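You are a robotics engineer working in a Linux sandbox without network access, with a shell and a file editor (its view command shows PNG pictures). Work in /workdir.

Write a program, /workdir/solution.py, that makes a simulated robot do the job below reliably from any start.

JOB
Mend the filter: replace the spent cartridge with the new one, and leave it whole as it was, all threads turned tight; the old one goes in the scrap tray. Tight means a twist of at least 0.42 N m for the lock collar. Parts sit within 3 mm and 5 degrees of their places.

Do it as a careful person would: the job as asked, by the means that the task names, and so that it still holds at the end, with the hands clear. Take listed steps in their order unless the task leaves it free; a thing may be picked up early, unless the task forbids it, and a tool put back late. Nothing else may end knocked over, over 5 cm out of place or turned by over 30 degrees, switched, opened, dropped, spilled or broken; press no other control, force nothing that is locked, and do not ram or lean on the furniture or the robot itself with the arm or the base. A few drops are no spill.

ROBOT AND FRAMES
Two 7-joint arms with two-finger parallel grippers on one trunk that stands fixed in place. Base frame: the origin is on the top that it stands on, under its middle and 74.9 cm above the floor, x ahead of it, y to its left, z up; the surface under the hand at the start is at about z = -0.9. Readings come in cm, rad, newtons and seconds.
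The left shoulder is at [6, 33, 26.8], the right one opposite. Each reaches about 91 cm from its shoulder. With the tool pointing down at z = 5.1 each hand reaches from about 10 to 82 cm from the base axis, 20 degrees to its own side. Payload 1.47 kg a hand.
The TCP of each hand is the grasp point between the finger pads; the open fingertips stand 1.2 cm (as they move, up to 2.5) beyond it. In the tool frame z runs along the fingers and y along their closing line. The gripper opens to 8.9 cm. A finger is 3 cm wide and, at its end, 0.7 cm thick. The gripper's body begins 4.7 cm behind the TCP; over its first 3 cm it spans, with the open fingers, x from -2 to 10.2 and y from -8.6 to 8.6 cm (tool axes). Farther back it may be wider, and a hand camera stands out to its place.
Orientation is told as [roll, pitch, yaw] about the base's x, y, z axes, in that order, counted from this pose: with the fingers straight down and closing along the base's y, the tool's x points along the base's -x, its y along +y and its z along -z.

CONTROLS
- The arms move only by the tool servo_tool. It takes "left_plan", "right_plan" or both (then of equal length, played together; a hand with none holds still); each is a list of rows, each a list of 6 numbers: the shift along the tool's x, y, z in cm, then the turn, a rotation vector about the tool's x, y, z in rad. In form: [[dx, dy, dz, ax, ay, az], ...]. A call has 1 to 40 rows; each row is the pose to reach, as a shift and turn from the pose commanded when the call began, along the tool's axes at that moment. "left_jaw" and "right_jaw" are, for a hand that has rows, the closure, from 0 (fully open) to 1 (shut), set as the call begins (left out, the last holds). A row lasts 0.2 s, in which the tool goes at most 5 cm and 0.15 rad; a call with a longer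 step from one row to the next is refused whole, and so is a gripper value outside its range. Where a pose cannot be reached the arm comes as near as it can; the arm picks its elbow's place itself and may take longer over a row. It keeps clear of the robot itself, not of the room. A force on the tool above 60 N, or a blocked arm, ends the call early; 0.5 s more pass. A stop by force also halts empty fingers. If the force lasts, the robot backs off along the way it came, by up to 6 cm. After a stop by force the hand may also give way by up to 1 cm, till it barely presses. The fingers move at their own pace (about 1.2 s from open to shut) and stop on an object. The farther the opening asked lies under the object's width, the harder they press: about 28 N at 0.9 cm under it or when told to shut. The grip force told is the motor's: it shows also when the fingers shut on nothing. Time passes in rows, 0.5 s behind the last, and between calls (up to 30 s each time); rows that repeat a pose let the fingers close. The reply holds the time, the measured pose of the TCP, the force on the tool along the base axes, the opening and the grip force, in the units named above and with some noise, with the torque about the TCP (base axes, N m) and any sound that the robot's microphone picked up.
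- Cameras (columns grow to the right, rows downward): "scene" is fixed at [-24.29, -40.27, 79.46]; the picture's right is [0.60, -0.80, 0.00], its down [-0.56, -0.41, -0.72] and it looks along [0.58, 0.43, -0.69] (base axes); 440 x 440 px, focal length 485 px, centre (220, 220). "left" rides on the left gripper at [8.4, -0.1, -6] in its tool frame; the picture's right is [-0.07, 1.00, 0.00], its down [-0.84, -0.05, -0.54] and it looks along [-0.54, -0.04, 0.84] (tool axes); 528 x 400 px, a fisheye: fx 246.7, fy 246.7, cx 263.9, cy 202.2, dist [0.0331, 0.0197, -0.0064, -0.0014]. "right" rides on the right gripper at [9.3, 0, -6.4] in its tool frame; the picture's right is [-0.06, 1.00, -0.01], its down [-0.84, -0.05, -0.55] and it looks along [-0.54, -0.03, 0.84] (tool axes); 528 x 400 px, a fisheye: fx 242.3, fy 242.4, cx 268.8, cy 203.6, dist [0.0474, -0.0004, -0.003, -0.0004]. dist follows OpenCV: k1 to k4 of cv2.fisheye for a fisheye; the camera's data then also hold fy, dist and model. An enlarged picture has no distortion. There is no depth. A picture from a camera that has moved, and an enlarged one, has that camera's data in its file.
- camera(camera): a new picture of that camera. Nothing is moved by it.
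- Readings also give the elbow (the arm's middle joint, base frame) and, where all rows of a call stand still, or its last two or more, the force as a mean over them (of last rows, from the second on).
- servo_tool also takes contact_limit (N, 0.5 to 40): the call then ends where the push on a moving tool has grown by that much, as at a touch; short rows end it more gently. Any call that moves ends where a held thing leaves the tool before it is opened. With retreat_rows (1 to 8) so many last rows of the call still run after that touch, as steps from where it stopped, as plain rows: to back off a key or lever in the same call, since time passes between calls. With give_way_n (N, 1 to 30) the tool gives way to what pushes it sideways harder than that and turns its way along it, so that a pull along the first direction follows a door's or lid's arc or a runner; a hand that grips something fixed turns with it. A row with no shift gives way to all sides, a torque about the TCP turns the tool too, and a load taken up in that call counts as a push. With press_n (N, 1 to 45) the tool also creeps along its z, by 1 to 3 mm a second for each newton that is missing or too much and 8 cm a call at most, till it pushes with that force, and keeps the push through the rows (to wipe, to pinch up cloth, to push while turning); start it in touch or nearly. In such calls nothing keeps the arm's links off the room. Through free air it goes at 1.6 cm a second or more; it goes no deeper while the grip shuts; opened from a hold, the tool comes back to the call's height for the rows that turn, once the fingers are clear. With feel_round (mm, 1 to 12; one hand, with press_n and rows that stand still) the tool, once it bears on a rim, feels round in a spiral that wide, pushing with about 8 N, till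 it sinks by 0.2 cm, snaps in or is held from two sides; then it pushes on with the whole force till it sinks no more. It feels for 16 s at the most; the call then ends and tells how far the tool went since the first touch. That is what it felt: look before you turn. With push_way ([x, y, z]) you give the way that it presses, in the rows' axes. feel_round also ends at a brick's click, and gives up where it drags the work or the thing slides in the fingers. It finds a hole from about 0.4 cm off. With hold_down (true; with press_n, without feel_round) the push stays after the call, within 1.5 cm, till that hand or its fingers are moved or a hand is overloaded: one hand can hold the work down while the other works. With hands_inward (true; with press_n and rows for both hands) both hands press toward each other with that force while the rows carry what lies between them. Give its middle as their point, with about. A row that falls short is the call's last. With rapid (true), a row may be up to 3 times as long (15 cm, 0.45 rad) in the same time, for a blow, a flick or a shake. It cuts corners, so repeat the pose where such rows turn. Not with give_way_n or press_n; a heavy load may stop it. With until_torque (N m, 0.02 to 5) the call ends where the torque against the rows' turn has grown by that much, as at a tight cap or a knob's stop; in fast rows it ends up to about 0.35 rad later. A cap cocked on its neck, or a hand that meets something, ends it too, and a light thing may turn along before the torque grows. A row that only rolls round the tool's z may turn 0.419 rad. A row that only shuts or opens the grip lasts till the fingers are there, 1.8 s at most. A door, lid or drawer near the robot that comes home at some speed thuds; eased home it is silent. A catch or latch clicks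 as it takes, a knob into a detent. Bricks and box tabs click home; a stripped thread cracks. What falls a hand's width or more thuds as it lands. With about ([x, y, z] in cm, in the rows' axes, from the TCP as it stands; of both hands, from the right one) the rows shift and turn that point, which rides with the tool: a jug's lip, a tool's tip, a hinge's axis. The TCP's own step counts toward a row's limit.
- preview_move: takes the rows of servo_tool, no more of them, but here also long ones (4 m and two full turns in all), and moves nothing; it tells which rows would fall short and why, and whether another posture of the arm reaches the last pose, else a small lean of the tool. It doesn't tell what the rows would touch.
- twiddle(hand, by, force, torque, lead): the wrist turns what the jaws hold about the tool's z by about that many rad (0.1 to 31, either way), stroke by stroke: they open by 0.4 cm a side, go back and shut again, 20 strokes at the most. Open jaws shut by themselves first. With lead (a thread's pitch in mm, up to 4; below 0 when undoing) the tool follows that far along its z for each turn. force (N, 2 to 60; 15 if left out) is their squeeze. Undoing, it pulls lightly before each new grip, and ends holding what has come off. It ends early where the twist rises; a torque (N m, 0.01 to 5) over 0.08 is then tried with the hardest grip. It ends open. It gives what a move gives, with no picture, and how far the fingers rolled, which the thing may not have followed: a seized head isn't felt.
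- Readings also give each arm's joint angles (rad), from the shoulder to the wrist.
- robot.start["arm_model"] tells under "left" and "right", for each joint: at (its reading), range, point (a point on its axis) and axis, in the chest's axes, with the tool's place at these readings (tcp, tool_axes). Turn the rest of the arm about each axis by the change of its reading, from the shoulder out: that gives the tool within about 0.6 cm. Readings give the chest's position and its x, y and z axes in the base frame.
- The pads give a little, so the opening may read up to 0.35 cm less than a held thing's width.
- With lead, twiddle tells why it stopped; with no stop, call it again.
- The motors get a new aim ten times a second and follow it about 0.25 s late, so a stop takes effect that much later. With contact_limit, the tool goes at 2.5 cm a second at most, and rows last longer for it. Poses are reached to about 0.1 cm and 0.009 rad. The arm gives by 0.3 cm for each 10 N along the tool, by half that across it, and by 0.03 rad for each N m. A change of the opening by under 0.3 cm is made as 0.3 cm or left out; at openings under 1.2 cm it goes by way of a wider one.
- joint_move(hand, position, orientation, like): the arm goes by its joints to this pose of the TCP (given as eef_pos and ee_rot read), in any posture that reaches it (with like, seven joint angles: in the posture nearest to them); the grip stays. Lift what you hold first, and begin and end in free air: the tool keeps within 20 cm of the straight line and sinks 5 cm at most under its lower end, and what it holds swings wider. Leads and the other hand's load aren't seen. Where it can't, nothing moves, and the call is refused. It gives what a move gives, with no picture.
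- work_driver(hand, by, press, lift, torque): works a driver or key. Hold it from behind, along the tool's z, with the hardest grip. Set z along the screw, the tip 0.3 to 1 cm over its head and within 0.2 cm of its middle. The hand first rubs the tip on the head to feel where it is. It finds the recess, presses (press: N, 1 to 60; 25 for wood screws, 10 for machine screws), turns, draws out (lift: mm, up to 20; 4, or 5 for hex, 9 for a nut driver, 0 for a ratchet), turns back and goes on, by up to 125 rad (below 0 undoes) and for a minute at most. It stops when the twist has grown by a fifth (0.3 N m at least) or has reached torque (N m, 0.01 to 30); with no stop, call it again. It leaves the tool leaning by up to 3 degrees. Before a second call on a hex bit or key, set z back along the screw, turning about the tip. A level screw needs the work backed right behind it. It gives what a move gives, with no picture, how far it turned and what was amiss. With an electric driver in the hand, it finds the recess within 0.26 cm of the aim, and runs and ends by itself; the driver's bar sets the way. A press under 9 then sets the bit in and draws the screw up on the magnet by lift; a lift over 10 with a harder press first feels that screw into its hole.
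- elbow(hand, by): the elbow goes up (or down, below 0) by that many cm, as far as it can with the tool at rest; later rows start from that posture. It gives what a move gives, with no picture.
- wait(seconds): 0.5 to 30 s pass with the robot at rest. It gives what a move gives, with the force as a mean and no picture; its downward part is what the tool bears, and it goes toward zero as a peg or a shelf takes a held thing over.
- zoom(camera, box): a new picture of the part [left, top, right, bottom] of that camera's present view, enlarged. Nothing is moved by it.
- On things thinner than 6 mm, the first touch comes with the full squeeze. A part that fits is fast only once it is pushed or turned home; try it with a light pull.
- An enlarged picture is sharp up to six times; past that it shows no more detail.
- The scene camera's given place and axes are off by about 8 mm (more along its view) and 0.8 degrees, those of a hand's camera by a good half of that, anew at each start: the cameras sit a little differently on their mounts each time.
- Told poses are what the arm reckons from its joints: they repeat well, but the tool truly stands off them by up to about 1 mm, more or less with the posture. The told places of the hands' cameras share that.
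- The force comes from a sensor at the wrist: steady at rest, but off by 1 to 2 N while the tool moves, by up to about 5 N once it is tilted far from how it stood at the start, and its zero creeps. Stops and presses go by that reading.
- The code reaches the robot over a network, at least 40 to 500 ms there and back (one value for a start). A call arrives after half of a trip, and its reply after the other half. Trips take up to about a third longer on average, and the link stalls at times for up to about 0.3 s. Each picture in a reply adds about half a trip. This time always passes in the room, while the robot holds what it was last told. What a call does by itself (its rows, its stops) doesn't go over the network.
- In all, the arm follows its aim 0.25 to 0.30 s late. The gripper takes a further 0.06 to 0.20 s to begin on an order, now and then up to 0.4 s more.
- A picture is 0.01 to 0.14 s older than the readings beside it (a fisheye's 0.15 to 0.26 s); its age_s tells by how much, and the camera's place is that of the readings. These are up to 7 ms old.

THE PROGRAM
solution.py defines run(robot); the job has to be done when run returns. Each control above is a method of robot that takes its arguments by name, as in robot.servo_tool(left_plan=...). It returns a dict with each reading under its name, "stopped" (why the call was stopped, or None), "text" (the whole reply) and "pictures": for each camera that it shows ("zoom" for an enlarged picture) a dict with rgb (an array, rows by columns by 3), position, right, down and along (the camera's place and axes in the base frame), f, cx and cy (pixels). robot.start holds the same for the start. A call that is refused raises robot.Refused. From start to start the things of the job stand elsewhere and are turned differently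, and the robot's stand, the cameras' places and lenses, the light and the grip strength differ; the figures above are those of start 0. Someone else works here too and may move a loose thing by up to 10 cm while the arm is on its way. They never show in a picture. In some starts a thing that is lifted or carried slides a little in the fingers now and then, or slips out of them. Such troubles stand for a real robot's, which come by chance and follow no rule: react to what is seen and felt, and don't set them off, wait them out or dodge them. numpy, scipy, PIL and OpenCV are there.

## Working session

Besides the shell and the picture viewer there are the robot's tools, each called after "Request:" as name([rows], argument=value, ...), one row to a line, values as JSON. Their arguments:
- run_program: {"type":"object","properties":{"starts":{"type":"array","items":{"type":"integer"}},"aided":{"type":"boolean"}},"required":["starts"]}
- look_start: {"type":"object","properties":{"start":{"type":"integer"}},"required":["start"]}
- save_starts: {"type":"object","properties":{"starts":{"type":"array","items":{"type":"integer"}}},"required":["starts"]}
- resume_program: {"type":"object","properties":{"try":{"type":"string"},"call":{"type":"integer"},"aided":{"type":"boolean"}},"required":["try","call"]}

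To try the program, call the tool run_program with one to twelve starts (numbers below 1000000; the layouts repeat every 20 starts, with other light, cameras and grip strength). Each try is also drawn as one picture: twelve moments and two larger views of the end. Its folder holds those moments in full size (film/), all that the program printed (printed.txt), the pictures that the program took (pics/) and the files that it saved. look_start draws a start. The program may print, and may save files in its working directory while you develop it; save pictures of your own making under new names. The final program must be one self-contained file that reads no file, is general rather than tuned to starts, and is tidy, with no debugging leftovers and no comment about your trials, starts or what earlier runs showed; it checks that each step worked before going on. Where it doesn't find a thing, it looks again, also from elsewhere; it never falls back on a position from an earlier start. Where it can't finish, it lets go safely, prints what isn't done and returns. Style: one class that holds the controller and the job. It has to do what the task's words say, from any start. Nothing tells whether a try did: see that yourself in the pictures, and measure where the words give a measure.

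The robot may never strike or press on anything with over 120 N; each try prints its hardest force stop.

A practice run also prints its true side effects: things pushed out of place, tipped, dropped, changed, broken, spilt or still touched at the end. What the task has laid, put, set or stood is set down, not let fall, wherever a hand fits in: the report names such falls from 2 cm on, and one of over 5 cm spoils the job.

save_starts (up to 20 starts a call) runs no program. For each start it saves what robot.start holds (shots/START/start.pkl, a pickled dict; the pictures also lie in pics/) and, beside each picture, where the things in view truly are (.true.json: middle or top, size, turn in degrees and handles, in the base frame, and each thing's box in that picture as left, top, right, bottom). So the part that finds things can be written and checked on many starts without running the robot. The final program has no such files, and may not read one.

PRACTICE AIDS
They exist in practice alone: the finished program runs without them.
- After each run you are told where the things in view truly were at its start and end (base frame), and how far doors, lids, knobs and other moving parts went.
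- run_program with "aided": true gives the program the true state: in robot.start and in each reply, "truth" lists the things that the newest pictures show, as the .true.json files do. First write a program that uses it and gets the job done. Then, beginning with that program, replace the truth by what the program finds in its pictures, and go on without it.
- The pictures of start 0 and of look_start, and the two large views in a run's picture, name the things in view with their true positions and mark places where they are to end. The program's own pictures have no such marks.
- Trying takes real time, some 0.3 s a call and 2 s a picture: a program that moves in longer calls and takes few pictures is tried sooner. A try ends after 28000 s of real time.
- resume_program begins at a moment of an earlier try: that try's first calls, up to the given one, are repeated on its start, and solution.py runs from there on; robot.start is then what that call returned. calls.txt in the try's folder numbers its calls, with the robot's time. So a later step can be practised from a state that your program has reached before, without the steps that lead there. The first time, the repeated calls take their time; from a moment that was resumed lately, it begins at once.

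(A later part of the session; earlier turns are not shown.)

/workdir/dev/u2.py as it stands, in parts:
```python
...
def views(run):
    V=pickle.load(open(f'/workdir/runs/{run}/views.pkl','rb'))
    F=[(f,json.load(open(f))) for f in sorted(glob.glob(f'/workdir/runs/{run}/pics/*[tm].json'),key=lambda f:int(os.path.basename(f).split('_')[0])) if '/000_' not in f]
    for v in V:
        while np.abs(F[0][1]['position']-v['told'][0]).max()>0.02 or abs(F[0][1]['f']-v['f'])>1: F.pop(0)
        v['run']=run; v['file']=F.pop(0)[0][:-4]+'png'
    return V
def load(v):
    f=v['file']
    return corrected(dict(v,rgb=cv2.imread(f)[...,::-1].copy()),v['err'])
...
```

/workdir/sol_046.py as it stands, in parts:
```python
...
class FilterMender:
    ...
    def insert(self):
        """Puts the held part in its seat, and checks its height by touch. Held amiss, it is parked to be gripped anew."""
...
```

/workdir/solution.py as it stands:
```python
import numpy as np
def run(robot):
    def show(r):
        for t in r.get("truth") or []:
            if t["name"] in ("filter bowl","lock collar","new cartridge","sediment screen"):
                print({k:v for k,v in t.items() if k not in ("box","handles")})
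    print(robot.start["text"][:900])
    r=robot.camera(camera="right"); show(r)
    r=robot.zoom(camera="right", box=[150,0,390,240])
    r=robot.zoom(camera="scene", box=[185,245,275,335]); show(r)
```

```bash
cd /workdir && cp sol_046.py solution.py && sed -n 756,810p solution.py && cat > /tmp/an.py <<'E'
import glob,pickle,re,numpy as np,sys
sys.path.insert(0,'/workdir')
np.set_printoptions(precision=2,suppress=True,linewidth=200)
def vec(s): return np.array([float(x) for x in re.findall(r'-?\d+\.?\d*',s)])
rows=[]
for d in sorted(glob.glob('/workdir/runs/0[2-4]*')):
    try:
        L=open(d+'/log.txt').read().split('\n'); st=pickle.load(open(d+'/state2.pkl','rb'))
    except Exception as e: continue
    i=[k for k,l in enumerate(L) if '== 2 put the bowl' in l]
    if not i: continue
    i=i[0]
    tb=[l for l in L[:i] if 'T filter bowl' in l]
    if not tb: continue
    try:
        V=pickle.load(open(d+'/views.pkl','rb'))
    except Exception: continue
    fit=[l for l in L[i:] if 'fit bowl' in l]
    if not fit or not isinstance(st['parts'].get('bowl'),tuple): continue
    k=int(fit[0].split('fit bowl')[1].split()[0])
    if 'filter bowl' not in V[k]['T']: continue
    true=np.array(V[k]['T']['filter bowl']['centre'][:2])
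    f=vec(fit[0].split('[')[2])[:2]
    mem=st['parts']['bowl'][0][:2]
    ax_true=vec(tb[0].split('[')[2])[:2]; ax=st['axis']
    low=[l for l in L[i:] if 'lowered' in l]
    tilt=low[0].split(',')[-1] if low else ''
    if np.linalg.norm(mem-true)>0.8: continue
    rows.append(np.r_[f-true,mem-true,ax-ax_true])
    print(d[14:],'vis',f-true,'mem',mem-true,'axis',ax-ax_true,'vis-mem',f-mem,tilt)
r=np.array(rows);print(len(r),r.mean(0),r.std(0))
print('miss vis',np.sqrt(((r[:,4:6]-r[:,0:2])**2).mean(0))*10,'miss mem',np.sqrt(((r[:,4:6]-r[:,2:4])**2).mean(0))*10)
E
python3 /tmp/an.py | tail -70
```

```text
    def resting(self, name, slope, values):
        """The feet and axes of a part on the table whose axis has a slope, for each [x, y, azimuth] of its band."""
        axes = self.scale * np.c_[np.cos(slope) * heading(values[:, -1]).T, np.full(len(values), np.sin(slope))]
        lowest = self.scale * (SHAPE[name][:, :2] @ [np.sin(slope), -np.cos(slope)]).min()
        ground = np.full(len(values), self.table)
        for box in filter(None, (self.plate, self.tray)):
            ground[beyond(box, values) < 0.0] = box["floor"]
        return np.c_[values[:, :2] - BAND[name] * axes[:, :2], ground - lowest], axes

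    def fit_loose(self, view, name, places=()):
        """The best match in a view for a part on the table, standing or lying: its score, foot and axis."""
        mask, free = colour_mask(view, name), self.open_table(view, name)
        patches = colour_patches(view, mask * free, self.height(2.5))
        searches = [(np.pi / 2, place[:2]) for place in [*places, *patches]]
        searches += [(-0.1 if name == BOWL else 0.0, np.r_[place[:2], turn * np.pi / 2]) for place in patches for turn in range(4)]
        mask = np.minimum(mask, 0.5 + free)
        fits = [fit_part(view, mask, SHAPE[name], functools.partial(self.resting, name, slope), start) for slope, start in searches]
        fits = [fit for fit in fits if self.room_around(fit[1][None], [*SHAPE, "tray", "plate", "leaflet's border"])[0] > 0.5]
        best = max(fits, key=lambda fit: fit[0], default=(-1.0, None, None))
        return best

    def spot(self, name):
        """Looks for a loose part from where the hand is: where it was last, then all around."""
        def confirm(foot, axis):
            view = self.photograph(foot + GRIP[name] * axis)
            score, *place = self.fit_loose(view, name, [foot])
            if score > LIKELY:
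                self.parts[name] = turned_right(view, *place) if name == SCREEN else tuple(place)
            return score > LIKELY

        if name in self.parts and confirm(*self.parts[name]):
            return True
        score, *place = self.fit_loose(self.photograph(), name)
        return score > 0.03 and confirm(*place)

    def spot_tray(self):
        tray = outline_tray([self.photograph()], self.table)
        self.tray = tray or self.tray
        return tray is not None

    def search(self, look):
        """Looks from where the hand is, then from each lookout, till the look finds its thing."""
        return look() or any(look() for _ in self.lookouts())

    def seek(self, name):
        return self.search(lambda: self.spot(name))

    def find(self, name):
        if not self.seek(name):
            raise RuntimeError(f"the {name} wasn't found")

    def find_tray(self):
        if not self.search(self.spot_tray):
            raise RuntimeError("the scrap tray wasn't found")

021_start42 vis [-0.02 -0.13] mem [-0.08 -0.09] axis [-0.1  -0.05] vis-mem [ 0.06 -0.04]  0)
021_start53 vis [ 0.02 -0.1 ] mem [0.07 0.03] axis [-0.02  0.07] vis-mem [-0.05 -0.13]  3)
021_start55 vis [-0.06 -0.02] mem [0.   0.03] axis [-0.05  0.07] vis-mem [-0.06 -0.05]  0)
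021_start60 vis [ 0.2  -0.09] mem [ 0.13 -0.04] axis [0.09 0.03] vis-mem [ 0.07 -0.05]  0)
021_start61 vis [-0.07 -0.05] mem [ 0.02 -0.01] axis [ 0.01 -0.02] vis-mem [-0.09 -0.04]  0)
021_start63 vis [-0.02  0.09] mem [-0.05  0.1 ] axis [-0.17  0.12] vis-mem [ 0.03 -0.01]  0)
021_start64 vis [-0.02 -0.07] mem [-0.02  0.02] axis [-0.05  0.14] vis-mem [-0.   -0.09]  1)
021_start65 vis [-0.04  0.01] mem [-0.08 -0.07] axis [-0.06 -0.04] vis-mem [0.04 0.08]  0)
021_start66 vis [-0.13 -0.05] mem [-0.12  0.  ] axis [-0.05 -0.01] vis-mem [-0.01 -0.05]  0)
021_start67 vis [-0.11  0.12] mem [0.04 0.09] axis [-0.01  0.01] vis-mem [-0.15  0.03]  1)
021_start69 vis [-0.06 -0.04] mem [-0.04 -0.03] axis [-0.05  0.08] vis-mem [-0.02 -0.01]  1)
021_start71 vis [-0.06  0.03] mem [ 0.04 -0.02] axis [-0.02 -0.  ] vis-mem [-0.1   0.05]  0)
026_start72 vis [-0.06 -0.09] mem [-0.09  0.  ] axis [-0.13  0.01] vis-mem [ 0.03 -0.09]  0)
026_start73 vis [ 0.05 -0.05] mem [ 0.01 -0.04] axis [-0.06 -0.02] vis-mem [ 0.04 -0.01]  0)
026_start74 vis [-0.04 -0.09] mem [ 0.18 -0.05] axis [0.12 0.1 ] vis-mem [-0.22 -0.04]  0)
026_start75 vis [-0.11  0.01] mem [-0.11 -0.02] axis [-0.08 -0.01] vis-mem [-0.    0.03]  0)
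026_start77 vis [-0.1   0.02] mem [ 0.04 -0.07] axis [-0.03  0.05] vis-mem [-0.14  0.09]  0)
026_start78 vis [0.05 0.12] mem [-0.09  0.03] axis [0.04 0.1 ] vis-mem [0.14 0.09]  0)
026_start79 vis [ 0.05 -0.07] mem [ 0.01 -0.05] axis [-0.08 -0.  ] vis-mem [ 0.04 -0.02]  0)
026_start80 vis [0.05 0.  ] mem [-0.01  0.05] axis [0.   0.11] vis-mem [ 0.06 -0.05]  1)
026_start81 vis [-0.02 -0.08] mem [-0.08 -0.06] axis [ 0.01 -0.06] vis-mem [ 0.06 -0.02]  0)
026_start82 vis [0.16 0.04] mem [0.11 0.06] axis [0.06 0.02] vis-mem [ 0.05 -0.02]  1)
026_start83 vis [-0.05 -0.09] mem [-0.1   0.04] axis [-0.17 -0.05] vis-mem [ 0.05 -0.13]  1)
031_start72 vis [-0.09 -0.09] mem [-0.16  0.01] axis [-0.12  0.02] vis-mem [ 0.07 -0.1 ]  0)
031_start74 vis [-0.09 -0.07] mem [0.19 0.02] axis [0.11 0.08] vis-mem [-0.28 -0.09]  0)
031_start76 vis [ 0.01 -0.16] mem [-0.   -0.13] axis [-0.13 -0.08] vis-mem [ 0.01 -0.03]  1)
031_start83 vis [-0.1  -0.13] mem [-0.08 -0.03] axis [-0.2  -0.01] vis-mem [-0.02 -0.1 ]  0)
031_start84 vis [0.03 0.1 ] mem [0.04 0.  ] axis [-0.07  0.04] vis-mem [-0.01  0.1 ]  0)
031_start85 vis [0.03 0.  ] mem [-0.02 -0.03] axis [-0.1 -0. ] vis-mem [0.05 0.03]  0)
031_start86 vis [-0.14  0.05] mem [-0.08  0.04] axis [-0.04  0.07] vis-mem [-0.06  0.01]  0)
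031_start87 vis [ 0.04 -0.01] mem [0.08 0.03] axis [ 0.01 -0.01] vis-mem [-0.04 -0.04]  0)
031_start88 vis [-0.11 -0.04] mem [-0.1   0.02] axis [-0.   -0.03] vis-mem [-0.01 -0.06]  0)
031_start89 vis [-0.31 -0.03] mem [-0.04  0.05] axis [-0.08  0.05] vis-mem [-0.27 -0.08]  0)
031_start90 vis [0.02 0.06] mem [-0.    0.01] axis [0.01 0.06] vis-mem [0.02 0.05]  5)
031_start91 vis [-0.05  0.08] mem [-0.07  0.11] axis [-0.06  0.07] vis-mem [ 0.02 -0.03]  6)
032_start92 vis [0.01 0.01] mem [-0.06  0.03] axis [-0.09  0.09] vis-mem [ 0.07 -0.02]  0)
032_start93 vis [-0.03 -0.03] mem [0.1  0.01] axis [-0.07 -0.03] vis-mem [-0.13 -0.04]  0)
032_start95 vis [-0.05 -0.03] mem [-0.05  0.03] axis [-0.06  0.02] vis-mem [ 0.   -0.06]  9)
032_start99 vis [0.04 0.06] mem [-0.01  0.07] axis [-0.12  0.01] vis-mem [ 0.05 -0.01]  0)
033_start102 vis [-0.02  0.01] mem [-0.    0.01] axis [ 0.   -0.02] vis-mem [-0.02 -0.  ]  0)
033_start103 vis [0.02 0.07] mem [-0.04  0.02] axis [-0.09 -0.  ] vis-mem [0.06 0.05]  1)
033_start105 vis [-0.06 -0.05] mem [-0.05 -0.01] axis [-0.1  0. ] vis-mem [-0.01 -0.04]  0)
033_start106 vis [ 0.13 -0.03] mem [ 0.   -0.01] axis [0.05 0.05] vis-mem [ 0.13 -0.02]  0)
033_start107 vis [-0.03 -0.01] mem [0.01 0.01] axis [-0.06 -0.01] vis-mem [-0.04 -0.02]  0)
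033_start94 vis [ 0.  -0.1] mem [-0.02  0.  ] axis [0.03 0.05] vis-mem [ 0.02 -0.1 ]  0)
033_start96 vis [ 0.09 -0.11] mem [-0.07 -0.02] axis [-0.01  0.08] vis-mem [ 0.16 -0.09]  0)
034_start101 vis [-0.18  0.24] mem [-0.01  0.32] axis [-0.07  0.13] vis-mem [-0.17 -0.08]  0)
034_start104 vis [0.   0.04] mem [-0.02 -0.03] axis [0.02 0.05] vis-mem [0.02 0.07]  0)
034_start110 vis [0.07 0.03] mem [-0.01  0.03] axis [-0.01  0.05] vis-mem [0.08 0.  ]  6)
034_start111 vis [ 0.08 -0.15] mem [ 0.02 -0.02] axis [ 0.01 -0.03] vis-mem [ 0.06 -0.13]  1)
034_start112 vis [-0.1   0.13] mem [-0.04  0.08] axis [-0.1   0.06] vis-mem [-0.06  0.05]  5)
034_start113 vis [-0.15 -0.03] mem [-0.07  0.06] axis [-0.07  0.  ] vis-mem [-0.08 -0.09]  96)
037_start108 vis [ 0.01 -0.11] mem [0.15 0.03] axis [ 6.15 13.47] vis-mem [-0.14 -0.14]  0)
038_start100 vis [ 0.04 -0.09] mem [-0.04 -0.1 ] axis [ -0.08 -15.09] vis-mem [0.08 0.01]  0)
041_start209 vis [-0.03 -0.03] mem [-0.02 -0.02] axis [-0.03  0.05] vis-mem [-0.01 -0.01]  0)
048_start221 vis [-0.06  0.  ] mem [ 0.01 -0.1 ] axis [-0.08 -0.11] vis-mem [-0.07  0.1 ]  0)
048_start224 vis [0.12 0.08] mem [-0.08  0.03] axis [-0.03  0.03] vis-mem [0.2  0.05]  0)
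048_start226 vis [ 0.04 -0.02] mem [-0.01  0.  ] axis [0.03 0.06] vis-mem [ 0.05 -0.02]  0)
58 [-0.02 -0.02 -0.01  0.01  0.06 -0.  ] [0.09 0.08 0.07 0.06 0.81 2.66]
miss vis [ 8.12 26.58] miss mem [ 7.91 26.44]
```

```bash
cd /workdir && sed -i 's/if np.linalg.norm(mem-true)>0.8: continue/if np.linalg.norm(mem-true)>0.8 or np.linalg.norm(ax-ax_true)>1: continue/' /tmp/an.py && python3 /tmp/an.py | tail -2; for r in 031_start90 031_start91 032_start95 034_start110 034_start112 021_start53 031_start74 031_start89; do echo "=== $r"; awk '/== 2 put/,/== 1 /' runs/$r/log.txt | cut -c1-170; done
```

```text
56 [-0.02 -0.01 -0.02  0.01 -0.04  0.03] [0.09 0.08 0.07 0.06 0.07 0.05]
miss vis [0.9  0.86] miss mem [0.67 0.6 ]
=== 031_start90
[228 415] == 2 put the bowl back call 227
[230 417]   fit bowl 45 0.38 [ 25.02 -16.74  -0.36] [-0.    0.    1.08]
[234 425]    gripped [ 25.07 -16.74   7.19] F [ 0.  -0.1  0.5] gap 4.84 25.3 REL (array([-0.06,  0.05, -0.13]), 0)
[235 427]       T filter bowl [25.1, -16.8, 7.8] tilt 0 [2.3, 13.3]
[235 427]       T lock collar [25.1, -16.8, 2.2] tilt 0 [1.2, 3.3]
[237 428]    carry [ 25.03 -16.77   9.71] F [ 0.1 -0.7 -0.7] gap 4.84 24.8 REL (array([-0.12,  0.  , -0.11]), 0)
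[238 432]       T filter bowl [31.1, -3.3, 23.9] tilt 0 [18.4, 29.4]
[238 432]       T lock collar [31.1, -3.3, 18.3] tilt 0 [17.2, 19.4]
[239 432]    carried [31.07 -3.32 25.74] F [ 0.1 -0.6 -0.6] gap 4.84 25.1 REL (array([-0.06,  0.04, -0.18]), 0)
[241 441]       T new cartridge [30.9, -3.3, 8.9] tilt 2 [4.1, 13.7]
[241 441]       T sediment screen [30.7, -3.2, 12.4] tilt 2 [10.8, 14.1]
[241 441]       T filter bowl [30.7, -3.2, 11.1] tilt 5 [5.4, 16.8]
[241 441]       T lock collar [31.0, -3.4, 6.2] tilt 0 [5.2, 7.3]
[241 441]   short [31.05 -3.37 12.71  2.67  0.  ] [31.11 -3.4  13.3   2.67 -0.  ] stopped in row 38 (right hand): TOUCH
[242 441]    lowered [31.11 -3.4  13.3 ] F [-0.1 -0.8  0.7] gap 4.76 23.2 REL (array([ 0.41, -0.01,  0.18]), 5)
[242 441]   left 0.47
[244 446]   pressed 6 [ 0.13  0.    0.46 -0.01 -0.01] [ 0.6 -1.5  5.9]
[245 451]   pressed 2 [ 0.07 -0.1   0.48 -0.   -0.01] [ 0.3 -1.   2.8]
[246 451]    seated [31.12 -3.46 13.31] F [ 0.3 -1.   2.8] gap 4.76 24.0 REL (array([0.43, 0.03, 0.19]), 4)
[247 452]       T new cartridge [31.0, -3.4, 8.8] tilt 0 [4.1, 13.6]
[247 452]       T sediment screen [31.0, -3.4, 12.4] tilt 0 [10.8, 14.0]
[247 452]       T filter bowl [31.0, -3.3, 10.9] tilt 0 [5.4, 16.4]
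[252 460]   short [31.01 -3.34 15.79  2.67  0.  ] [31.05 -3.25 18.77  2.68  0.  ] stopped in row 12 (right hand): TOUCH
[253 461]   top -0.02
[253 461] == 1 screw the lock collar tight call 252
=== 031_start91
[226 429] == 2 put the bowl back call 225
[228 432]   fit bowl 50 0.27 [35.15 -5.02 -0.06] [0.   0.   1.03]
[232 440]    gripped [35.19 -4.99  7.17] F [-0.5  0.4  0.7] gap 4.56 24.4 REL (array([ 0.06,  0.11, -0.01]), 0)
[233 442]       T filter bowl [35.2, -5.0, 7.7] tilt 0 [2.4, 12.9]
[233 442]       T lock collar [35.2, -5.0, 2.3] tilt 0 [1.3, 3.4]
[235 443]    carry [35.21 -4.98  9.63] F [-0.6 -0.3 -0.5] gap 4.56 24.0 REL (array([0.04, 0.12, 0.05]), 0)
[236 447]       T filter bowl [29.1, 8.5, 22.9] tilt 0 [17.6, 28.1]
[236 447]       T lock collar [29.2, 8.6, 17.5] tilt 0 [16.5, 18.6]
[237 447]    carried [29.1   8.49 24.86] F [-0.4  0.2 -0.3] gap 4.56 24.2 REL (array([ 0.03, -0.  , -0.02]), 0)
[239 457]       T new cartridge [29.4, 8.3, 8.6] tilt 3 [4.0, 13.3]
[239 457]       T sediment screen [29.6, 8.3, 12.0] tilt 3 [10.4, 13.7]
[239 457]       T filter bowl [29.7, 8.3, 10.8] tilt 6 [5.3, 16.4]
[239 457]       T lock collar [29.2, 8.4, 6.1] tilt 0 [5.1, 7.1]
[239 457]   short [29.17  8.47 12.25 -0.14  0.  ] [29.09  8.43 12.55 -0.14  0.  ] stopped in row 40 (right hand): TOUCH
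[240 457]    lowered [29.09  8.43 12.55] F [-1.3  0.1 -0.4] gap 4.61 25.0 REL (array([ 0.66,  0.05, -0.23]), 6)
[240 457]   left 0.03
[242 463]       T new cartridge [29.2, 8.3, 8.6] tilt 1 [4.0, 13.2]
[242 463]       T filter bowl [29.4, 8.3, 10.6] tilt 2 [5.2, 16.0]
[242 463]   short [29.09  8.43 12.55 -0.14  0.  ] [28.72  8.44 12.23 -0.14 -0.07] None
[242 463]   pressed 6 [-0.45 -0.03 -0.29 -0.   -0.07] [-0.9  0.9  3.3]
[243 468]   pressed 2 [-0.49 -0.04 -0.27 -0.   -0.06] [-0.4  0.5  0.5]
[244 468]    seated [28.68  8.43 12.25] F [-0.4  0.5  0.5] gap 4.61 24.7 REL (array([ 0.57,  0.13, -0.29]), 3)
[245 470]       T filter bowl [29.1, 8.4, 10.5] tilt 0 [5.3, 15.7]
[250 478]   short [29.13  8.47 15.23 -0.14  0.  ] [29.12  8.41 18.23 -0.14  0.  ] stopped in row 12 (right hand): TOUCH
[251 479]   top 0.0
[251 479] == 1 screw the lock collar tight call 250
=== 032_start95
[276 566] == 2 put the bowl back call 275
[278 568]   fit bowl 64 0.34 [ 32.85 -23.23  -0.47] [-0.    0.    0.98]
[279 571]   elbow -9.19 [ -1.1 -43.6  53.7] [ 0.8  -0.6  -0.46  2.78 -0.32  0.93 -0.05] [ 0.01  0.02 -0.1 ] None
[283 578]    gripped [ 32.87 -23.17   6.54] F [0.2 0.4 0.3] gap 4.39 25.7 REL (array([ 0.06,  0.04, -0.07]), 0)
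[284 581]       T filter bowl [32.9, -23.2, 7.0] tilt 0 [2.0, 12.0]
[284 581]       T lock collar [32.9, -23.2, 1.9] tilt 0 [1.0, 2.9]
[286 582]    carry [ 32.89 -23.18   9.02] F [ 0.   0.2 -0.9] gap 4.39 25.0 REL (array([0.05, 0.02, 0.01]), 0)
[287 585]       T filter bowl [29.8, -16.4, 21.4] tilt 0 [16.4, 26.4]
[287 585]       T lock collar [29.9, -16.4, 16.3] tilt 0 [15.3, 17.3]
[287 585] ! DROP bowl [ 29.86 -16.42  23.42   0.67  -0.  ]
[288 586]       T filter bowl [34.7, -24.0, 2.2] tilt 99 [-1.5, 6.0]
[288 586]       T lock collar [34.2, -23.2, 2.6] tilt 112 [-1.6, 6.7]
[288 586]       TEXT heard: thud
[290 588]    carried [26.88 -9.65 23.41] F [0.  0.1 0. ] gap 5.45 0.0 REL (array([-2.97, 16.11, 19.16]), 99)
[292 590]    LOST [26.88 -9.65 23.41] F [0.1 0.1 0. ] gap 3.43 0.1 REL (array([-3.1 , 16.08, 19.17]), 99)
[297 602] ! MISSED bowl [ 0.01  0.01 -0.01 -0.    0.  ] 3.55
[300 605]   fit bowl 69 0.08 [ 30.48 -18.19   2.6 ] [ 0.49 -0.84 -0.1 ]
[301 605]   fit bowl 70 0.18 [ 33.66 -22.41   2.6 ] [ 0.57 -0.79 -0.1 ]
[302 605]   fit bowl 71 0.12 [ 33.83 -22.58   2.6 ] [ 0.61 -0.76 -0.1 ]
[304 615]   fit bowl 72 -1.0 None None
[305 615]   fit bowl 73 0.18 [ 33.58 -22.35   2.6 ] [ 0.52 -0.83 -0.1 ]
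[306 615]   fit bowl 74 0.16 [ 33.83 -22.53   2.6 ] [ 0.43 -0.87 -0.1 ]
[307 621]   elbow -20.71 [ -4.7  -46.51  51.11] [ 0.84 -0.79 -0.21  2.23 -0.15  1.68 -2.23] [ 0.    0.01 -0.02] None
[309 629]   fit bowl 75 0.13 [ 33.8  -22.67   2.6 ] [ 0.52 -0.83 -0.1 ]
[313 638]    gripped [ 36.99 -27.8    3.66] F [0.1 0.  0.3] gap 4.32 25.2 REL (array([-3.05, -0.01,  1.56]), 99)
[314 641]       T filter bowl [34.7, -24.0, 4.7] tilt 99 [1.0, 8.5]
[314 641]       T lock collar [35.2, -24.8, 4.4] tilt 86 [0.2, 8.5]
[316 642]    carry [ 37.04 -27.8    6.13] F [-0.1  0.1 -0.8] gap 4.32 24.6 REL (array([-3.05, -0.  ,  1.51]), 99)
[317 652]       T filter bowl [32.8, -23.3, 7.4] tilt 9 [2.0, 12.8]
[317 652]       T lock collar [32.5, -24.0, 2.3] tilt 9 [0.7, 4.0]
[318 654]       T filter bowl [32.8, -23.4, 5.1] tilt 9 [-0.3, 10.5]
[318 654]       T lock collar [32.5, -24.0, 0.5] tilt 0 [-0.4, 1.5]
[319 654]    carried [ 32.11 -24.6    9.64] F [ 0.1  0.1 -0.6] gap 4.32 24.4 REL (array([-3.09,  0.02,  1.59]), 9)
[321 656]       T filter bowl [32.8, -23.4, 4.9] tilt 9 [-0.5, 10.3]
[321 656]   short [ 32.13 -24.6    2.25   1.1   -1.07] [ 32.14 -24.62   9.37   1.1   -1.07] stopped in row 3 (right hand): TOUCH
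[322 656]    lowered [ 32.14 -24.62   9.37] F [ 0.2 -0.3  0.7] gap 4.32 24.8 REL (array([-3.07,  0.02,  1.48]), 9)
[322 656]   left 3.77
[327 663]   elbow -27.51 [-18.7  -49.38  29.31] [ 0.41 -1.5  -1.51  3.16 -0.61  0.77 -1.11] [0. 0. 0.] None
[329 666]   fit bowl 81 0.2 [ 32.5  -23.84  -0.47] [0.   0.   0.98]
[330 669]   elbow -13.35 [ -3.72 -42.    53.5 ] [ 0.64 -0.63 -0.28  2.71 -0.18  1.05 -0.59] [ 0.   -0.02 -0.01] None
[332 671]   fit bowl 82 0.18 [ 32.5  -23.86  -0.47] [0.   0.   0.98]
[336 680]    gripped [ 32.46 -23.82   6.48] F [ 0.  -0.1  0.5] gap 4.32 25.4 REL (array([ 0.59, -0.03, -0.37]), 8)
[337 683]       T filter bowl [32.8, -23.4, 7.5] tilt 8 [2.1, 12.9]
[337 683]       T lock collar [32.5, -24.0, 2.4] tilt 8 [0.9, 4.0]
[339 684]    carry [ 32.48 -23.83   9.05] F [ 0.   0.2 -1.1] gap 4.32 24.7 REL (array([ 0.5 , -0.01, -0.3 ]), 8)
[340 688]       T filter bowl [27.0, -9.2, 21.7] tilt 8 [16.4, 27.1]
[340 688]       T lock collar [26.8, -9.8, 16.7] tilt 8 [15.1, 18.2]
[341 688]    carried [26.79 -9.73 23.38] F [ 0.1  0.  -0.9] gap 4.32 25.2 REL (array([ 0.58, -0.03, -0.27]), 8)
[343 696]       T new cartridge [26.9, -9.6, 7.9] tilt 2 [3.5, 12.3]
[343 696]       T sediment screen [27.0, -9.5, 11.1] tilt 2 [9.6, 12.6]
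[343 696]       T filter bowl [27.1, -9.1, 12.1] tilt 8 [6.7, 17.4]
[343 696]       T lock collar [26.9, -9.7, 7.0] tilt 8 [5.5, 8.5]
[343 696]   short [26.85 -9.67 11.02  1.14  0.  ] [26.86 -9.65 13.68  1.14 -0.01] stopped in row 26 (right hand): TOUCH
[344 696]    lowered [26.86 -9.65 13.68] F [ 0.4  0.9 -1.9] gap 4.32 24.2 REL (array([ 0.6 , -0.01, -0.37]), 8)
[344 696]   left 2.1
[346 702]       T filter bowl [27.0, -9.4, 9.8] tilt 5 [4.6, 15.1]
[346 702]       T lock collar [26.9, -9.7, 5.4] tilt 0 [4.4, 6.4]
[346 702]   short [26.86 -9.65 13.68  1.14 -0.01] [26.75 -9.9  11.47  1.14 -0.02] None
[346 702]   pressed 6 [-0.1  -0.23 -0.11 -0.   -0.02] [-0.2  0.7  2.9]
[347 707]   pressed 2 [-0.12 -0.26 -0.09 -0.   -0.01] [0.1 0.2 0.4]
[348 707]    seated [26.73 -9.93 11.49] F [0.1 0.2 0.4] gap 4.32 24.9 REL (array([ 0.59,  0.03, -0.35]), 5)
[349 709]       T new cartridge [26.8, -9.8, 7.8] tilt 0 [3.5, 12.1]
[349 709]       T sediment screen [26.8, -9.8, 11.0] tilt 0 [9.6, 12.5]
[349 709]       T filter bowl [26.9, -9.7, 9.7] tilt 0 [4.7, 14.7]
[354 718]   short [26.84 -9.69 14.09  1.14  0.  ] [26.83 -9.68 17.07  1.14  0.01] stopped in row 12 (right hand): TOUCH
[355 719]   top -0.02
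[355 719] == 1 screw the lock collar tight call 354
=== 034_start110
[350 678] == 2 put the bowl back call 349
[352 680]   fit bowl 85 0.4 [17.57 -9.27 -0.26] [-0.   -0.    1.08]
[356 689]    gripped [17.54 -9.26  7.27] F [-0.6 -0.7  0.6] gap 4.8 24.4 REL (array([-0.05, -0.02, -0.06]), 0)
[357 692]       T filter bowl [17.5, -9.2, 7.8] tilt 0 [2.4, 13.3]
[357 692]       T lock collar [17.5, -9.3, 2.3] tilt 0 [1.2, 3.3]
[359 693]    carry [17.59 -9.27  9.78] F [-0.7 -0.6 -0.9] gap 4.8 25.0 REL (array([-0.05, -0.07, -0.05]), 0)
[360 697]       T filter bowl [31.0, -3.3, 23.8] tilt 0 [18.3, 29.3]
[360 697]       T lock collar [31.0, -3.3, 18.2] tilt 0 [17.1, 19.3]
[361 697]    carried [31.02 -3.34 25.76] F [-1.  -0.7 -0.4] gap 4.8 25.1 REL (array([ 0.04, -0.03, -0.07]), 0)
[363 706]       T new cartridge [30.9, -3.7, 9.0] tilt 5 [4.0, 13.9]
[363 706]       T sediment screen [30.8, -4.0, 12.5] tilt 5 [10.7, 14.3]
[363 706] ! MOVED sediment screen [31.0, -3.4, 12.4] [30.8, -4.0, 12.5] 5 hand [31.01 -3.34 25.77]
[363 706]       T filter bowl [30.7, -4.2, 12.3] tilt 6 [6.5, 18.1]
[363 706]       T lock collar [30.8, -3.6, 6.7] tilt 6 [5.2, 8.3]
[363 706]   short [30.99 -3.36 12.75  1.32  0.  ] [30.99 -3.31 13.97  1.32  0.  ] stopped in row 34 (right hand): the force on the tool passed its limit at 60 N (the read
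[364 706]    lowered [30.99 -3.31 13.97] F [-1.  -0.7 -0.7] gap 4.8 24.1 REL (array([-0.93, -0.06, -0.36]), 6)
[364 706]   left 1.09
[366 712]       T filter bowl [30.8, -4.0, 11.1] tilt 5 [5.3, 16.8]
[366 712]       T lock collar [31.0, -3.5, 5.5] tilt 5 [4.1, 7.0]
[366 712]   short [30.99 -3.31 13.97  1.32  0.  ] [31.1  -3.14 12.74  1.32  0.02] None
[366 712]   pressed 6 [ 0.11  0.21 -0.14 -0.    0.02] [-1.2  0.4  5.2]
[367 717]   pressed 2 [ 0.04  0.24 -0.13 -0.    0.01] [-1.1 -0.5  1.1]
[368 717]    seated [31.03 -3.11 12.75] F [-1.1 -0.5  1.1] gap 4.8 24.2 REL (array([-0.93, -0.09, -0.37]), 6)
[369 719]       T new cartridge [31.0, -3.3, 8.8] tilt 0 [4.1, 13.6]
[369 719]       T sediment screen [31.0, -3.3, 12.4] tilt 0 [10.8, 14.0]
[369 719] ! MOVED sediment screen [30.8, -4.0, 12.5] [31.0, -3.3, 12.4] 0 hand [31.03 -3.11 12.75]
[369 719]       T filter bowl [31.0, -3.2, 10.9] tilt 0 [5.4, 16.4]
[369 719] ! MOVED filter bowl [30.7, -4.0, 11.1] [31.0, -3.2, 10.9] 0 hand [31.03 -3.11 12.75]
[369 719]       T lock collar [31.0, -3.3, 5.3] tilt 0 [4.2, 6.4]
[374 728]   short [30.99 -3.35 15.79  1.32  0.  ] [31.01 -3.31 18.76  1.32  0.  ] stopped in row 12 (right hand): TOUCH
[375 729]   top -0.04
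[375 729] == 1 screw the lock collar tight call 374
=== 034_start112
[242 435] == 2 put the bowl back call 241
[244 439]   fit bowl 58 0.25 [47.1  -8.57 -0.19] [-0.   -0.    1.03]
[248 447]    gripped [47.04 -8.64  7.07] F [ 0.1  0.6 -0.2] gap 4.56 25.8 REL (array([ 0.15, -0.02,  0.05]), 0)
[249 449]       T filter bowl [47.2, -8.7, 7.6] tilt 0 [2.3, 12.8]
[249 449]       T lock collar [47.2, -8.6, 2.2] tilt 0 [1.2, 3.2]
[251 450]    carry [47.11 -8.61  9.57] F [ 0.1  0.2 -2. ] gap 4.56 25.7 REL (array([0.1 , 0.04, 0.05]), 0)
[252 453]       T filter bowl [42.7, -6.7, 22.7] tilt 0 [17.5, 28.0]
[252 453]       T lock collar [42.7, -6.6, 17.4] tilt 0 [16.3, 18.4]
[252 453] ! DROP bowl [42.6  -6.6  24.75 -0.52 -0.  ]
[253 455]       T filter bowl [46.1, 2.8, 2.4] tilt 96 [-1.2, 6.0]
[253 455]       T lock collar [44.7, -1.2, 2.8] tilt 90 [-0.8, 6.4]
[253 455]       TEXT heard: thud
[254 455]    carried [35.84 -3.62 24.8 ] F [ 0.2  0.2 -0.5] gap 5.64 0.0 REL (array([  5.75, -10.59,  20.4 ]), 96)
[256 456]    LOST [35.87 -3.64 24.79] F [ 0.1  0.2 -0.2] gap 3.65 0.1 REL (array([  5.69, -10.7 ,  20.35]), 96)
[259 465]   fit bowl 63 0.09 [45.63  0.03  3.03] [-0.25 -0.99 -0.1 ]
[260 465]   fit bowl 64 0.1 [45.37  0.2   3.03] [-0.16 -1.01 -0.1 ]
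[261 465]   fit bowl 65 0.09 [45.38  0.1   3.03] [-0.23 -1.   -0.1 ]
[263 472]   fit bowl 66 0.22 [44.06 -2.44  3.03] [ 0.35  0.96 -0.1 ]
[264 475]   elbow -13.55 [ -5.3  -45.41  51.41] [ 0.78 -0.77 -0.17  2.23 -0.13  1.68 -2.26] [0.02 0.   0.  ] None
[266 480]   fit bowl 67 0.27 [44.34 -2.03  3.03] [ 0.34  0.97 -0.1 ]
[270 490]    gripped [46.43  3.89  4.05] F [0.1 0.1 0.1] gap 4.56 24.5 REL (array([-0.05, -0.04,  0.14]), 96)
[271 492]       T filter bowl [46.0, 2.9, 4.9] tilt 95 [1.3, 8.6]
[271 492]       T lock collar [44.5, -1.4, 5.3] tilt 95 [1.6, 8.9]
[273 493]    carry [46.4   3.88  6.57] F [-0.4 -0.2 -2. ] gap 4.56 25.2 REL (array([-0.02, -0.01,  0.15]), 95)
[274 498]       T filter bowl [48.6, -17.6, 9.0] tilt 6 [3.4, 14.5]
[274 498]       T lock collar [48.4, -17.9, 3.7] tilt 6 [2.2, 5.1]
[275 498]    carried [ 48.05 -19.12  10.1 ] F [-0.6  0.4 -2.4] gap 4.56 24.6 REL (array([0.01, 0.03, 0.08]), 6)
[277 503]       T filter bowl [48.6, -17.5, 5.3] tilt 5 [-0.3, 10.8]
[277 503]       T lock collar [48.5, -17.9, 0.8] tilt 0 [-0.2, 1.9]
[277 503]   short [ 48.09 -19.12   2.76   1.25  -1.07] [ 48.09 -19.08   6.36   1.24  -1.08] stopped in row 18 (right hand): TOUCH
[278 503]    lowered [ 48.09 -19.08   6.36] F [-0.2  0.7 -0.6] gap 4.56 24.8 REL (array([ 0.05, -0.04,  0.1 ]), 5)
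[278 503]   left 0.25
[280 506]       T filter bowl [48.4, -18.1, 5.0] tilt 0 [-0.2, 10.3]
[284 511]   fit bowl 73 0.32 [ 48.35 -18.17  -0.19] [0.   0.   1.03]
[288 519]    gripped [ 48.34 -18.23   7.06] F [-0.1  0.4 -0.2] gap 4.56 25.2 REL (array([0.09, 0.02, 0.05]), 0)
[289 522]       T filter bowl [48.4, -18.0, 7.5] tilt 0 [2.3, 12.8]
[289 522]       T lock collar [48.5, -18.0, 2.2] tilt 0 [1.2, 3.2]
[291 523]    carry [ 48.33 -18.14   9.54] F [ 0.   0.1 -2.3] gap 4.56 25.1 REL (array([0.1 , 0.02, 0.03]), 0)
[292 527]       T filter bowl [33.6, -2.6, 22.8] tilt 0 [17.5, 28.0]
[292 527]       T lock collar [33.7, -2.5, 17.4] tilt 0 [16.4, 18.5]
[293 527]    carried [33.55 -2.73 24.81] F [ 0.3  0.3 -2. ] gap 4.56 24.7 REL (array([0.08, 0.01, 0.  ]), 0)
[295 537]       T filter bowl [33.6, -2.6, 10.4] tilt 0 [5.2, 15.7]
[295 537]       T lock collar [33.7, -2.7, 5.9] tilt 0 [4.8, 6.9]
[295 537]   short [33.57 -2.7  12.14  1.28  0.  ] [33.6  -2.74 12.46  1.28  0.  ] stopped in row 40 (right hand): TOUCH
[296 537]    lowered [33.6  -2.74 12.46] F [ 0.   0.4 -1.6] gap 4.56 24.7 REL (array([ 0.08, -0.04,  0.05]), 0)
[296 537]   left 0.05
[298 543]   pressed 6 [ 0.01 -0.05  0.01  0.01 -0.  ] [ 0.4 -0.1  3.9]
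[299 547]       T filter bowl [33.6, -2.7, 10.5] tilt 2 [5.1, 15.8]
[299 547]   pressed 2 [-0.08 -0.13  0.09 -0.01  0.01] [-1.7  1.8  0.1]
[300 547]    seated [33.5  -2.83 12.5 ] F [-1.7  1.8  0.1] gap 4.56 25.1 REL (array([ 0.12, -0.  , -0.01]), 2)
[301 549]       T filter bowl [33.6, -2.7, 10.4] tilt 0 [5.1, 15.6]
[306 557]   short [33.6  -2.64 15.09  1.28  0.  ] [33.59 -2.66 18.1   1.28  0.  ] stopped in row 12 (right hand): TOUCH
[307 558]   top 0.01
[307 558] == 1 screw the lock collar tight call 306
=== 021_start53
[209 393] == 2 put the bowl back call 208
[211 397]   fit bowl 45 0.2 [17.82 -4.6  -0.41] [-0.    0.    0.97]
[215 404]    gripped [17.82 -4.56  7.19] F [0.1 0.1 0. ] gap 4.24 22.2 REL (array([-0.02,  0.03,  0.01]), 0)
[216 407]       T filter bowl [17.8, -4.6, 7.0] tilt 0 [2.1, 11.9]
[216 407]       T lock collar [17.8, -4.6, 2.0] tilt 0 [1.1, 3.0]
[218 408]    carry [17.83 -4.61  9.66] F [ 0.   0.2 -0.8] gap 4.24 23.1 REL (array([-0.03, -0.02, -0.02]), 0)
[219 412]       T filter bowl [31.4, 1.4, 19.7] tilt 1 [14.7, 24.6]
[219 412]       T lock collar [31.4, 1.5, 14.7] tilt 1 [13.7, 15.7]
[220 412]    carried [31.43  1.42 22.36] F [-0.1  0.3 -0.7] gap 4.24 22.7 REL (array([-0.02,  0.03, -0.02]), 1)
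[222 419]       T filter bowl [31.6, 1.5, 10.6] tilt 3 [5.5, 15.7]
[222 419]       T lock collar [31.3, 1.4, 5.6] tilt 3 [4.4, 6.8]
[222 419]   short [31.37  1.47 11.01  0.04  0.  ] [31.44  1.47 13.27  0.04  0.  ] stopped in row 27 (right hand): the force on the tool passed its limit at 60 N (the read
[223 419]    lowered [31.44  1.47 13.27] F [ 0.5  0.  -0.8] gap 4.31 23.5 REL (array([ 0.16, -0.02, -0.01]), 3)
[223 419]   left 1.06
[225 425]       T filter bowl [31.5, 1.4, 9.6] tilt 1 [4.6, 14.5]
[225 425]       T lock collar [31.4, 1.4, 5.4] tilt 0 [4.4, 6.4]
[225 425]   short [31.44  1.47 13.27  0.04  0.  ] [31.32  1.45 12.26  0.04 -0.01] None
[225 425]   pressed [-0.05 -0.02  0.05  0.   -0.01] [0.  0.4 4.1]
[226 425]    seated [31.32  1.45 12.26] F [0.  0.4 4.1] gap 4.31 23.8 REL (array([ 0.16,  0.07, -0.02]), 1)
[232 436]   short [31.38  1.47 13.9   0.04  0.  ] [31.35  1.33 16.92  0.04  0.01] stopped in row 12 (right hand): TOUCH
[233 438]   top 0.02
[233 438] == 1 screw the lock collar tight call 232
=== 031_start74
[212 393] == 2 put the bowl back call 211
[214 397]   fit bowl 44 0.25 [ 38.81 -21.77  -0.7 ] [-0.   -0.    0.98]
[218 404]    gripped [ 38.81 -21.76   6.31] F [0.  0.4 0.5] gap 4.35 24.6 REL (array([ 0.1 ,  0.02, -0.  ]), 0)
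[219 407]       T filter bowl [38.9, -21.8, 6.8] tilt 0 [1.8, 11.8]
[219 407]       T lock collar [38.9, -21.8, 1.7] tilt 0 [0.7, 2.7]
[221 408]    carry [ 38.79 -21.75   8.8 ] F [ 0.   0.4 -0.3] gap 4.35 24.6 REL (array([ 0.12,  0.03, -0.01]), 0)
[222 411]       T filter bowl [33.1, -8.2, 21.1] tilt 0 [16.1, 26.1]
[222 411]       T lock collar [33.1, -8.1, 16.0] tilt 0 [15.0, 17.0]
[223 411]    carried [32.99 -8.13 23.11] F [-0.2  0.4 -0.2] gap 4.35 25.1 REL (array([ 0.13,  0.05, -0.  ]), 0)
[225 421]       T filter bowl [33.1, -8.3, 9.4] tilt 0 [4.4, 14.4]
[225 421]       T lock collar [32.9, -8.3, 5.2] tilt 0 [4.2, 6.2]
[225 421]   short [33.03 -8.22 10.85 -0.16  0.  ] [32.96 -8.21 11.43 -0.16 -0.  ] stopped in row 38 (right hand): TOUCH
[226 421]    lowered [32.96 -8.21 11.43] F [-0.2  0.5  0.6] gap 4.35 24.9 REL (array([0.16, 0.07, 0.02]), 0)
[226 421]   left 0.02
[228 426]   pressed 6 [-0.16 -0.07  0.    0.   -0.01] [-0.1  0.6  5.6]
[229 431]   pressed 2 [-0.26 -0.09  0.03  0.   -0.02] [0.  0.5 1. ]
[230 431]    seated [32.76 -8.31 11.44] F [0.  0.5 1. ] gap 4.35 24.2 REL (array([ 0.11, -0.02,  0.03]), 1)
[236 441]   short [33.01 -8.22 13.85 -0.16  0.  ] [33.02 -8.12 16.86 -0.16 -0.  ] stopped in row 12 (right hand): TOUCH
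[237 442]   top 0.02
[237 442] == 1 screw the lock collar tight call 236
=== 031_start89
[235 450] == 2 put the bowl back call 234
[237 453]   fit bowl 51 0.27 [ 30.49 -23.43  -0.8 ] [-0.    0.    1.05]
[241 461]    gripped [ 30.5  -23.42   6.63] F [-0.1 -0.3  0.4] gap 4.72 25.0 REL (array([ 0.3 ,  0.08, -0.13]), 0)
[242 464]       T filter bowl [30.7, -23.4, 7.2] tilt 0 [1.8, 12.5]
[242 464]       T lock collar [30.7, -23.3, 1.7] tilt 0 [0.7, 2.8]
[244 465]    carry [ 30.49 -23.44   9.11] F [ 0.1 -0.2 -1.3] gap 4.72 25.7 REL (array([ 0.22,  0.03, -0.05]), 0)
[245 469]       T filter bowl [31.0, -8.3, 22.8] tilt 0 [17.4, 28.2]
[245 469]       T lock collar [31.0, -8.2, 17.4] tilt 0 [16.3, 18.4]
[246 469]    carried [30.76 -8.39 24.76] F [ 0.  -0.5 -0.9] gap 4.72 24.9 REL (array([ 0.28, -0.  , -0.1 ]), 0)
[248 475]       T filter bowl [31.1, -8.3, 15.1] tilt 0 [9.8, 20.5]
[248 475]       T lock collar [31.1, -8.2, 9.7] tilt 0 [8.6, 10.7]
[248 475]   short [30.73 -8.36 11.84  0.33  0.  ] [30.78 -8.37 17.09  0.33 -0.  ] stopped in row 21 (right hand): TOUCH
[249 475]    lowered [30.78 -8.37 17.09] F [-0.1 -0.5 -1.1] gap 4.72 25.2 REL (array([ 0.24,  0.  , -0.07]), 0)
[249 475]   left 4.99
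[251 481]       T filter bowl [31.0, -8.3, 10.8] tilt 1 [5.4, 16.3]
[251 481]       T lock collar [30.8, -8.4, 5.6] tilt 0 [4.6, 6.7]
[251 481]   short [30.78 -8.37 17.09  0.33 -0.  ] [30.72 -8.4  12.8   0.33  0.01] None
[251 481]   pressed 6 [-0.01 -0.05  0.7  -0.01  0.01] [-2.2 -0.2 -0.4]
[252 486]       T filter bowl [30.9, -8.4, 10.1] tilt 1 [4.8, 15.5]
[252 486]   short [30.72 -8.4  12.8   0.33  0.01] [30.6  -8.37 12.11  0.33 -0.  ] None
[252 486]   pressed 2 [-0.13 -0.02  0.01 -0.01 -0.  ] [-0.9  0.   0.5]
[253 486]    seated [30.6  -8.37 12.11] F [-0.9  0.   0.5] gap 4.72 25.7 REL (array([ 0.28,  0.1 , -0.05]), 1)
[259 496]   short [30.71 -8.35 14.86  0.33  0.  ] [30.76 -8.37 17.85  0.33  0.  ] stopped in row 12 (right hand): TOUCH
[260 497]   top -0.0
[260 497] == 1 screw the lock collar tight call 259
```

```bash
cd /workdir && grep -H "passed its limit" runs/*/log.txt | cut -c1-420; ls -d runs/0* | wc -l; cat dev/x7.py | head -60
```

```text
runs/021_start53/log.txt:[222 419]   short [31.37  1.47 11.01  0.04  0.  ] [31.44  1.47 13.27  0.04  0.  ] stopped in row 27 (right hand): the force on the tool passed its limit at 60 N (the readings are from after the stop); the commanded pose is now the measured one
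runs/024_start52/log.txt:[39 64]   short [ 36.19 -10.81   9.48  -1.21  -0.4 ] [ 36.37 -10.77   9.8   -1.21  -0.35] stopped in row 3 (right hand): the force on the tool passed its limit at 69 N (the readings are from after the stop); the commanded pose is now the measured one
runs/034_start110/log.txt:[363 706]   short [30.99 -3.36 12.75  1.32  0.  ] [30.99 -3.31 13.97  1.32  0.  ] stopped in row 34 (right hand): the force on the tool passed its limit at 60 N (the readings are from after the stop); the commanded pose is now the measured one
201
_aw=FilterMender.tray_is_awkward; _sc=FilterMender.scrap; _S={}
def _sc2(self):
    _S['on']=True
    return _sc(self)
FilterMender.scrap=_sc2
FilterMender.tray_is_awkward=lambda self: _S.get('on') or _aw(self)
_cp=FilterMender.checkpoint
def _cp2(self,steps):
    _cp(self,steps)
    if len(steps)==4: raise RuntimeError('enough')
FilterMender.checkpoint=_cp2
```

```bash
cd /workdir && cat > solution.py <<'E'
import numpy as np
np.set_printoptions(precision=2,suppress=True)
def run(robot):
    def show(r,tag):
        T={t["name"]:t for t in r.get("truth") or []}
        print(tag,r["right_eef_pos"],r["right_force"],r["right_ft_torque"],*[(n[-6:],T[n]["centre"],T[n]["tilt"],T[n]["yaw"]) for n in ("filter bowl","lock collar") if n in T],(r["stopped"] or "")[:70])
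    r=robot.camera(camera="right"); show(r,"0")
    z=r["right_eef_pos"][2]
    T={t["name"]:t for t in r["truth"]}
    go=T["filter bowl"]["foot_top_z"][0]-(T["new cartridge"]["foot_top_z"][0]+1.25)-2.4
    r=robot.servo_tool(right_plan=[[0,0,round(go*(i+1)/25,2),0,0,0] for i in range(25)],contact_limit=3); show(r,"a")
    for i in range(26):
        r=robot.servo_tool(right_plan=[[0,0,0.1,0,0,0]],contact_limit=3); show(r,i)
        if r["right_force"][2]>4: break
E
```

```text
(no output)
```

Request:
resume_program(try="047_start224", call=251, aided=true)

```text
start 224: the program crashed; ended at 494 s after 1 calls; force stops 0; side effects: sf bowl is still touched; picture: runs/055_start224/film.png
truly, at the start (base frame, cm): new cartridge middle [30.1, -12.3, 4.1], turned 24.0 degrees; filter bowl middle [28.6, -1.1, 10.2], turned -98.0 degrees; lock collar middle [28.6, -1.1, 4.8], turned -98.0 degrees; scrap top [27.3, 19.9, 0.0], turned -55.0 degrees; leaflet middle [49.2, -15.4, 13.2], turned -110.0 degrees; scrap tray middle [27.3, 19.9, 1.0], turned -55.0 degrees
truly, at the end (base frame, cm): new cartridge middle [28.6, -1.1, 8.2], turned 21.0 degrees; sediment screen middle [28.5, -1.1, 11.6], turned -107.0 degrees; filter bowl middle [28.4, -1.0, 22.5], turned -98.0 degrees; lock collar middle [28.4, -1.0, 17.1], turned 146.0 degrees; spent cartridge middle [27.4, 19.9, 4.5], turned -103.0 degrees; scrap top [27.3, 19.9, 0.0], turned -55.0 degrees; leaflet middle [49.2, -15.4, 13.2], turned -110.0 degrees; scrap tray middle [27.3, 19.9, 1.0], turned -55.0 degrees
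Traceback (most recent call last):
  File "solution.py", line 7, in run
    r=robot.camera(camera="right"); show(r,"0")
                                    ~~~~^^^^^^^
  File "solution.py", line 6, in show
    print(tag,r["right_eef_pos"],r["right_force"],r["right_ft_torque"],*[(n[-6:],T[n]["centre"],T[n]["tilt"],T[n]["yaw"]) for n in ("filter bowl","lock collar") if n in T],(r["stopped"] or "")[:70])
              ~^^^^^^^^^^^^^^^^^
KeyError: 'right_eef_pos'
```

Request:
resume_program(try="034_start110", call=361, aided=true)

```text
start 110: the program crashed; ended at 699 s after 1 calls; force stops 0; side effects: sf bowl is still touched; picture: runs/056_start110/film.png
truly, at the start (base frame, cm): new cartridge middle [37.8, -8.8, 4.6], turned 22.0 degrees; filter bowl middle [31.0, -3.4, 10.9], turned -94.0 degrees; lock collar middle [31.0, -3.4, 5.3], turned -94.0 degrees; scrap top [35.1, 24.6, 0.2], turned -62.0 degrees; leaflet middle [62.1, -15.4, 13.5], turned -91.0 degrees; scrap tray middle [35.1, 24.6, 1.4], turned -62.0 degrees
truly, at the end (base frame, cm): new cartridge middle [31.0, -3.4, 8.8], turned 31.0 degrees; sediment screen middle [31.0, -3.4, 12.4], turned -118.0 degrees; filter bowl middle [31.0, -3.3, 23.8], turned -86.0 degrees; lock collar middle [31.0, -3.3, 18.2], turned -65.0 degrees; spent cartridge middle [35.2, 24.5, 5.0], turned -98.0 degrees; scrap top [35.1, 24.6, 0.2], turned -62.0 degrees; leaflet middle [62.1, -15.4, 13.5], turned -91.0 degrees; scrap tray middle [35.1, 24.6, 1.4], turned -62.0 degrees
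Traceback (most recent call last):
  File "solution.py", line 7, in run
    r=robot.camera(camera="right"); show(r,"0")
                                    ~~~~^^^^^^^
  File "solution.py", line 6, in show
    print(tag,r["right_eef_pos"],r["right_force"],r["right_ft_torque"],*[(n[-6:],T[n]["centre"],T[n]["tilt"],T[n]["yaw"]) for n in ("filter bowl","lock collar") if n in T],(r["stopped"] or "")[:70])
              ~^^^^^^^^^^^^^^^^^
KeyError: 'right_eef_pos'
```

```bash
cd /workdir && sed -i 's/r=robot.camera(camera="right"); show/r=dict(robot.start,**robot.camera(camera="right")); show/' solution.py
```

```text
(no output)
```

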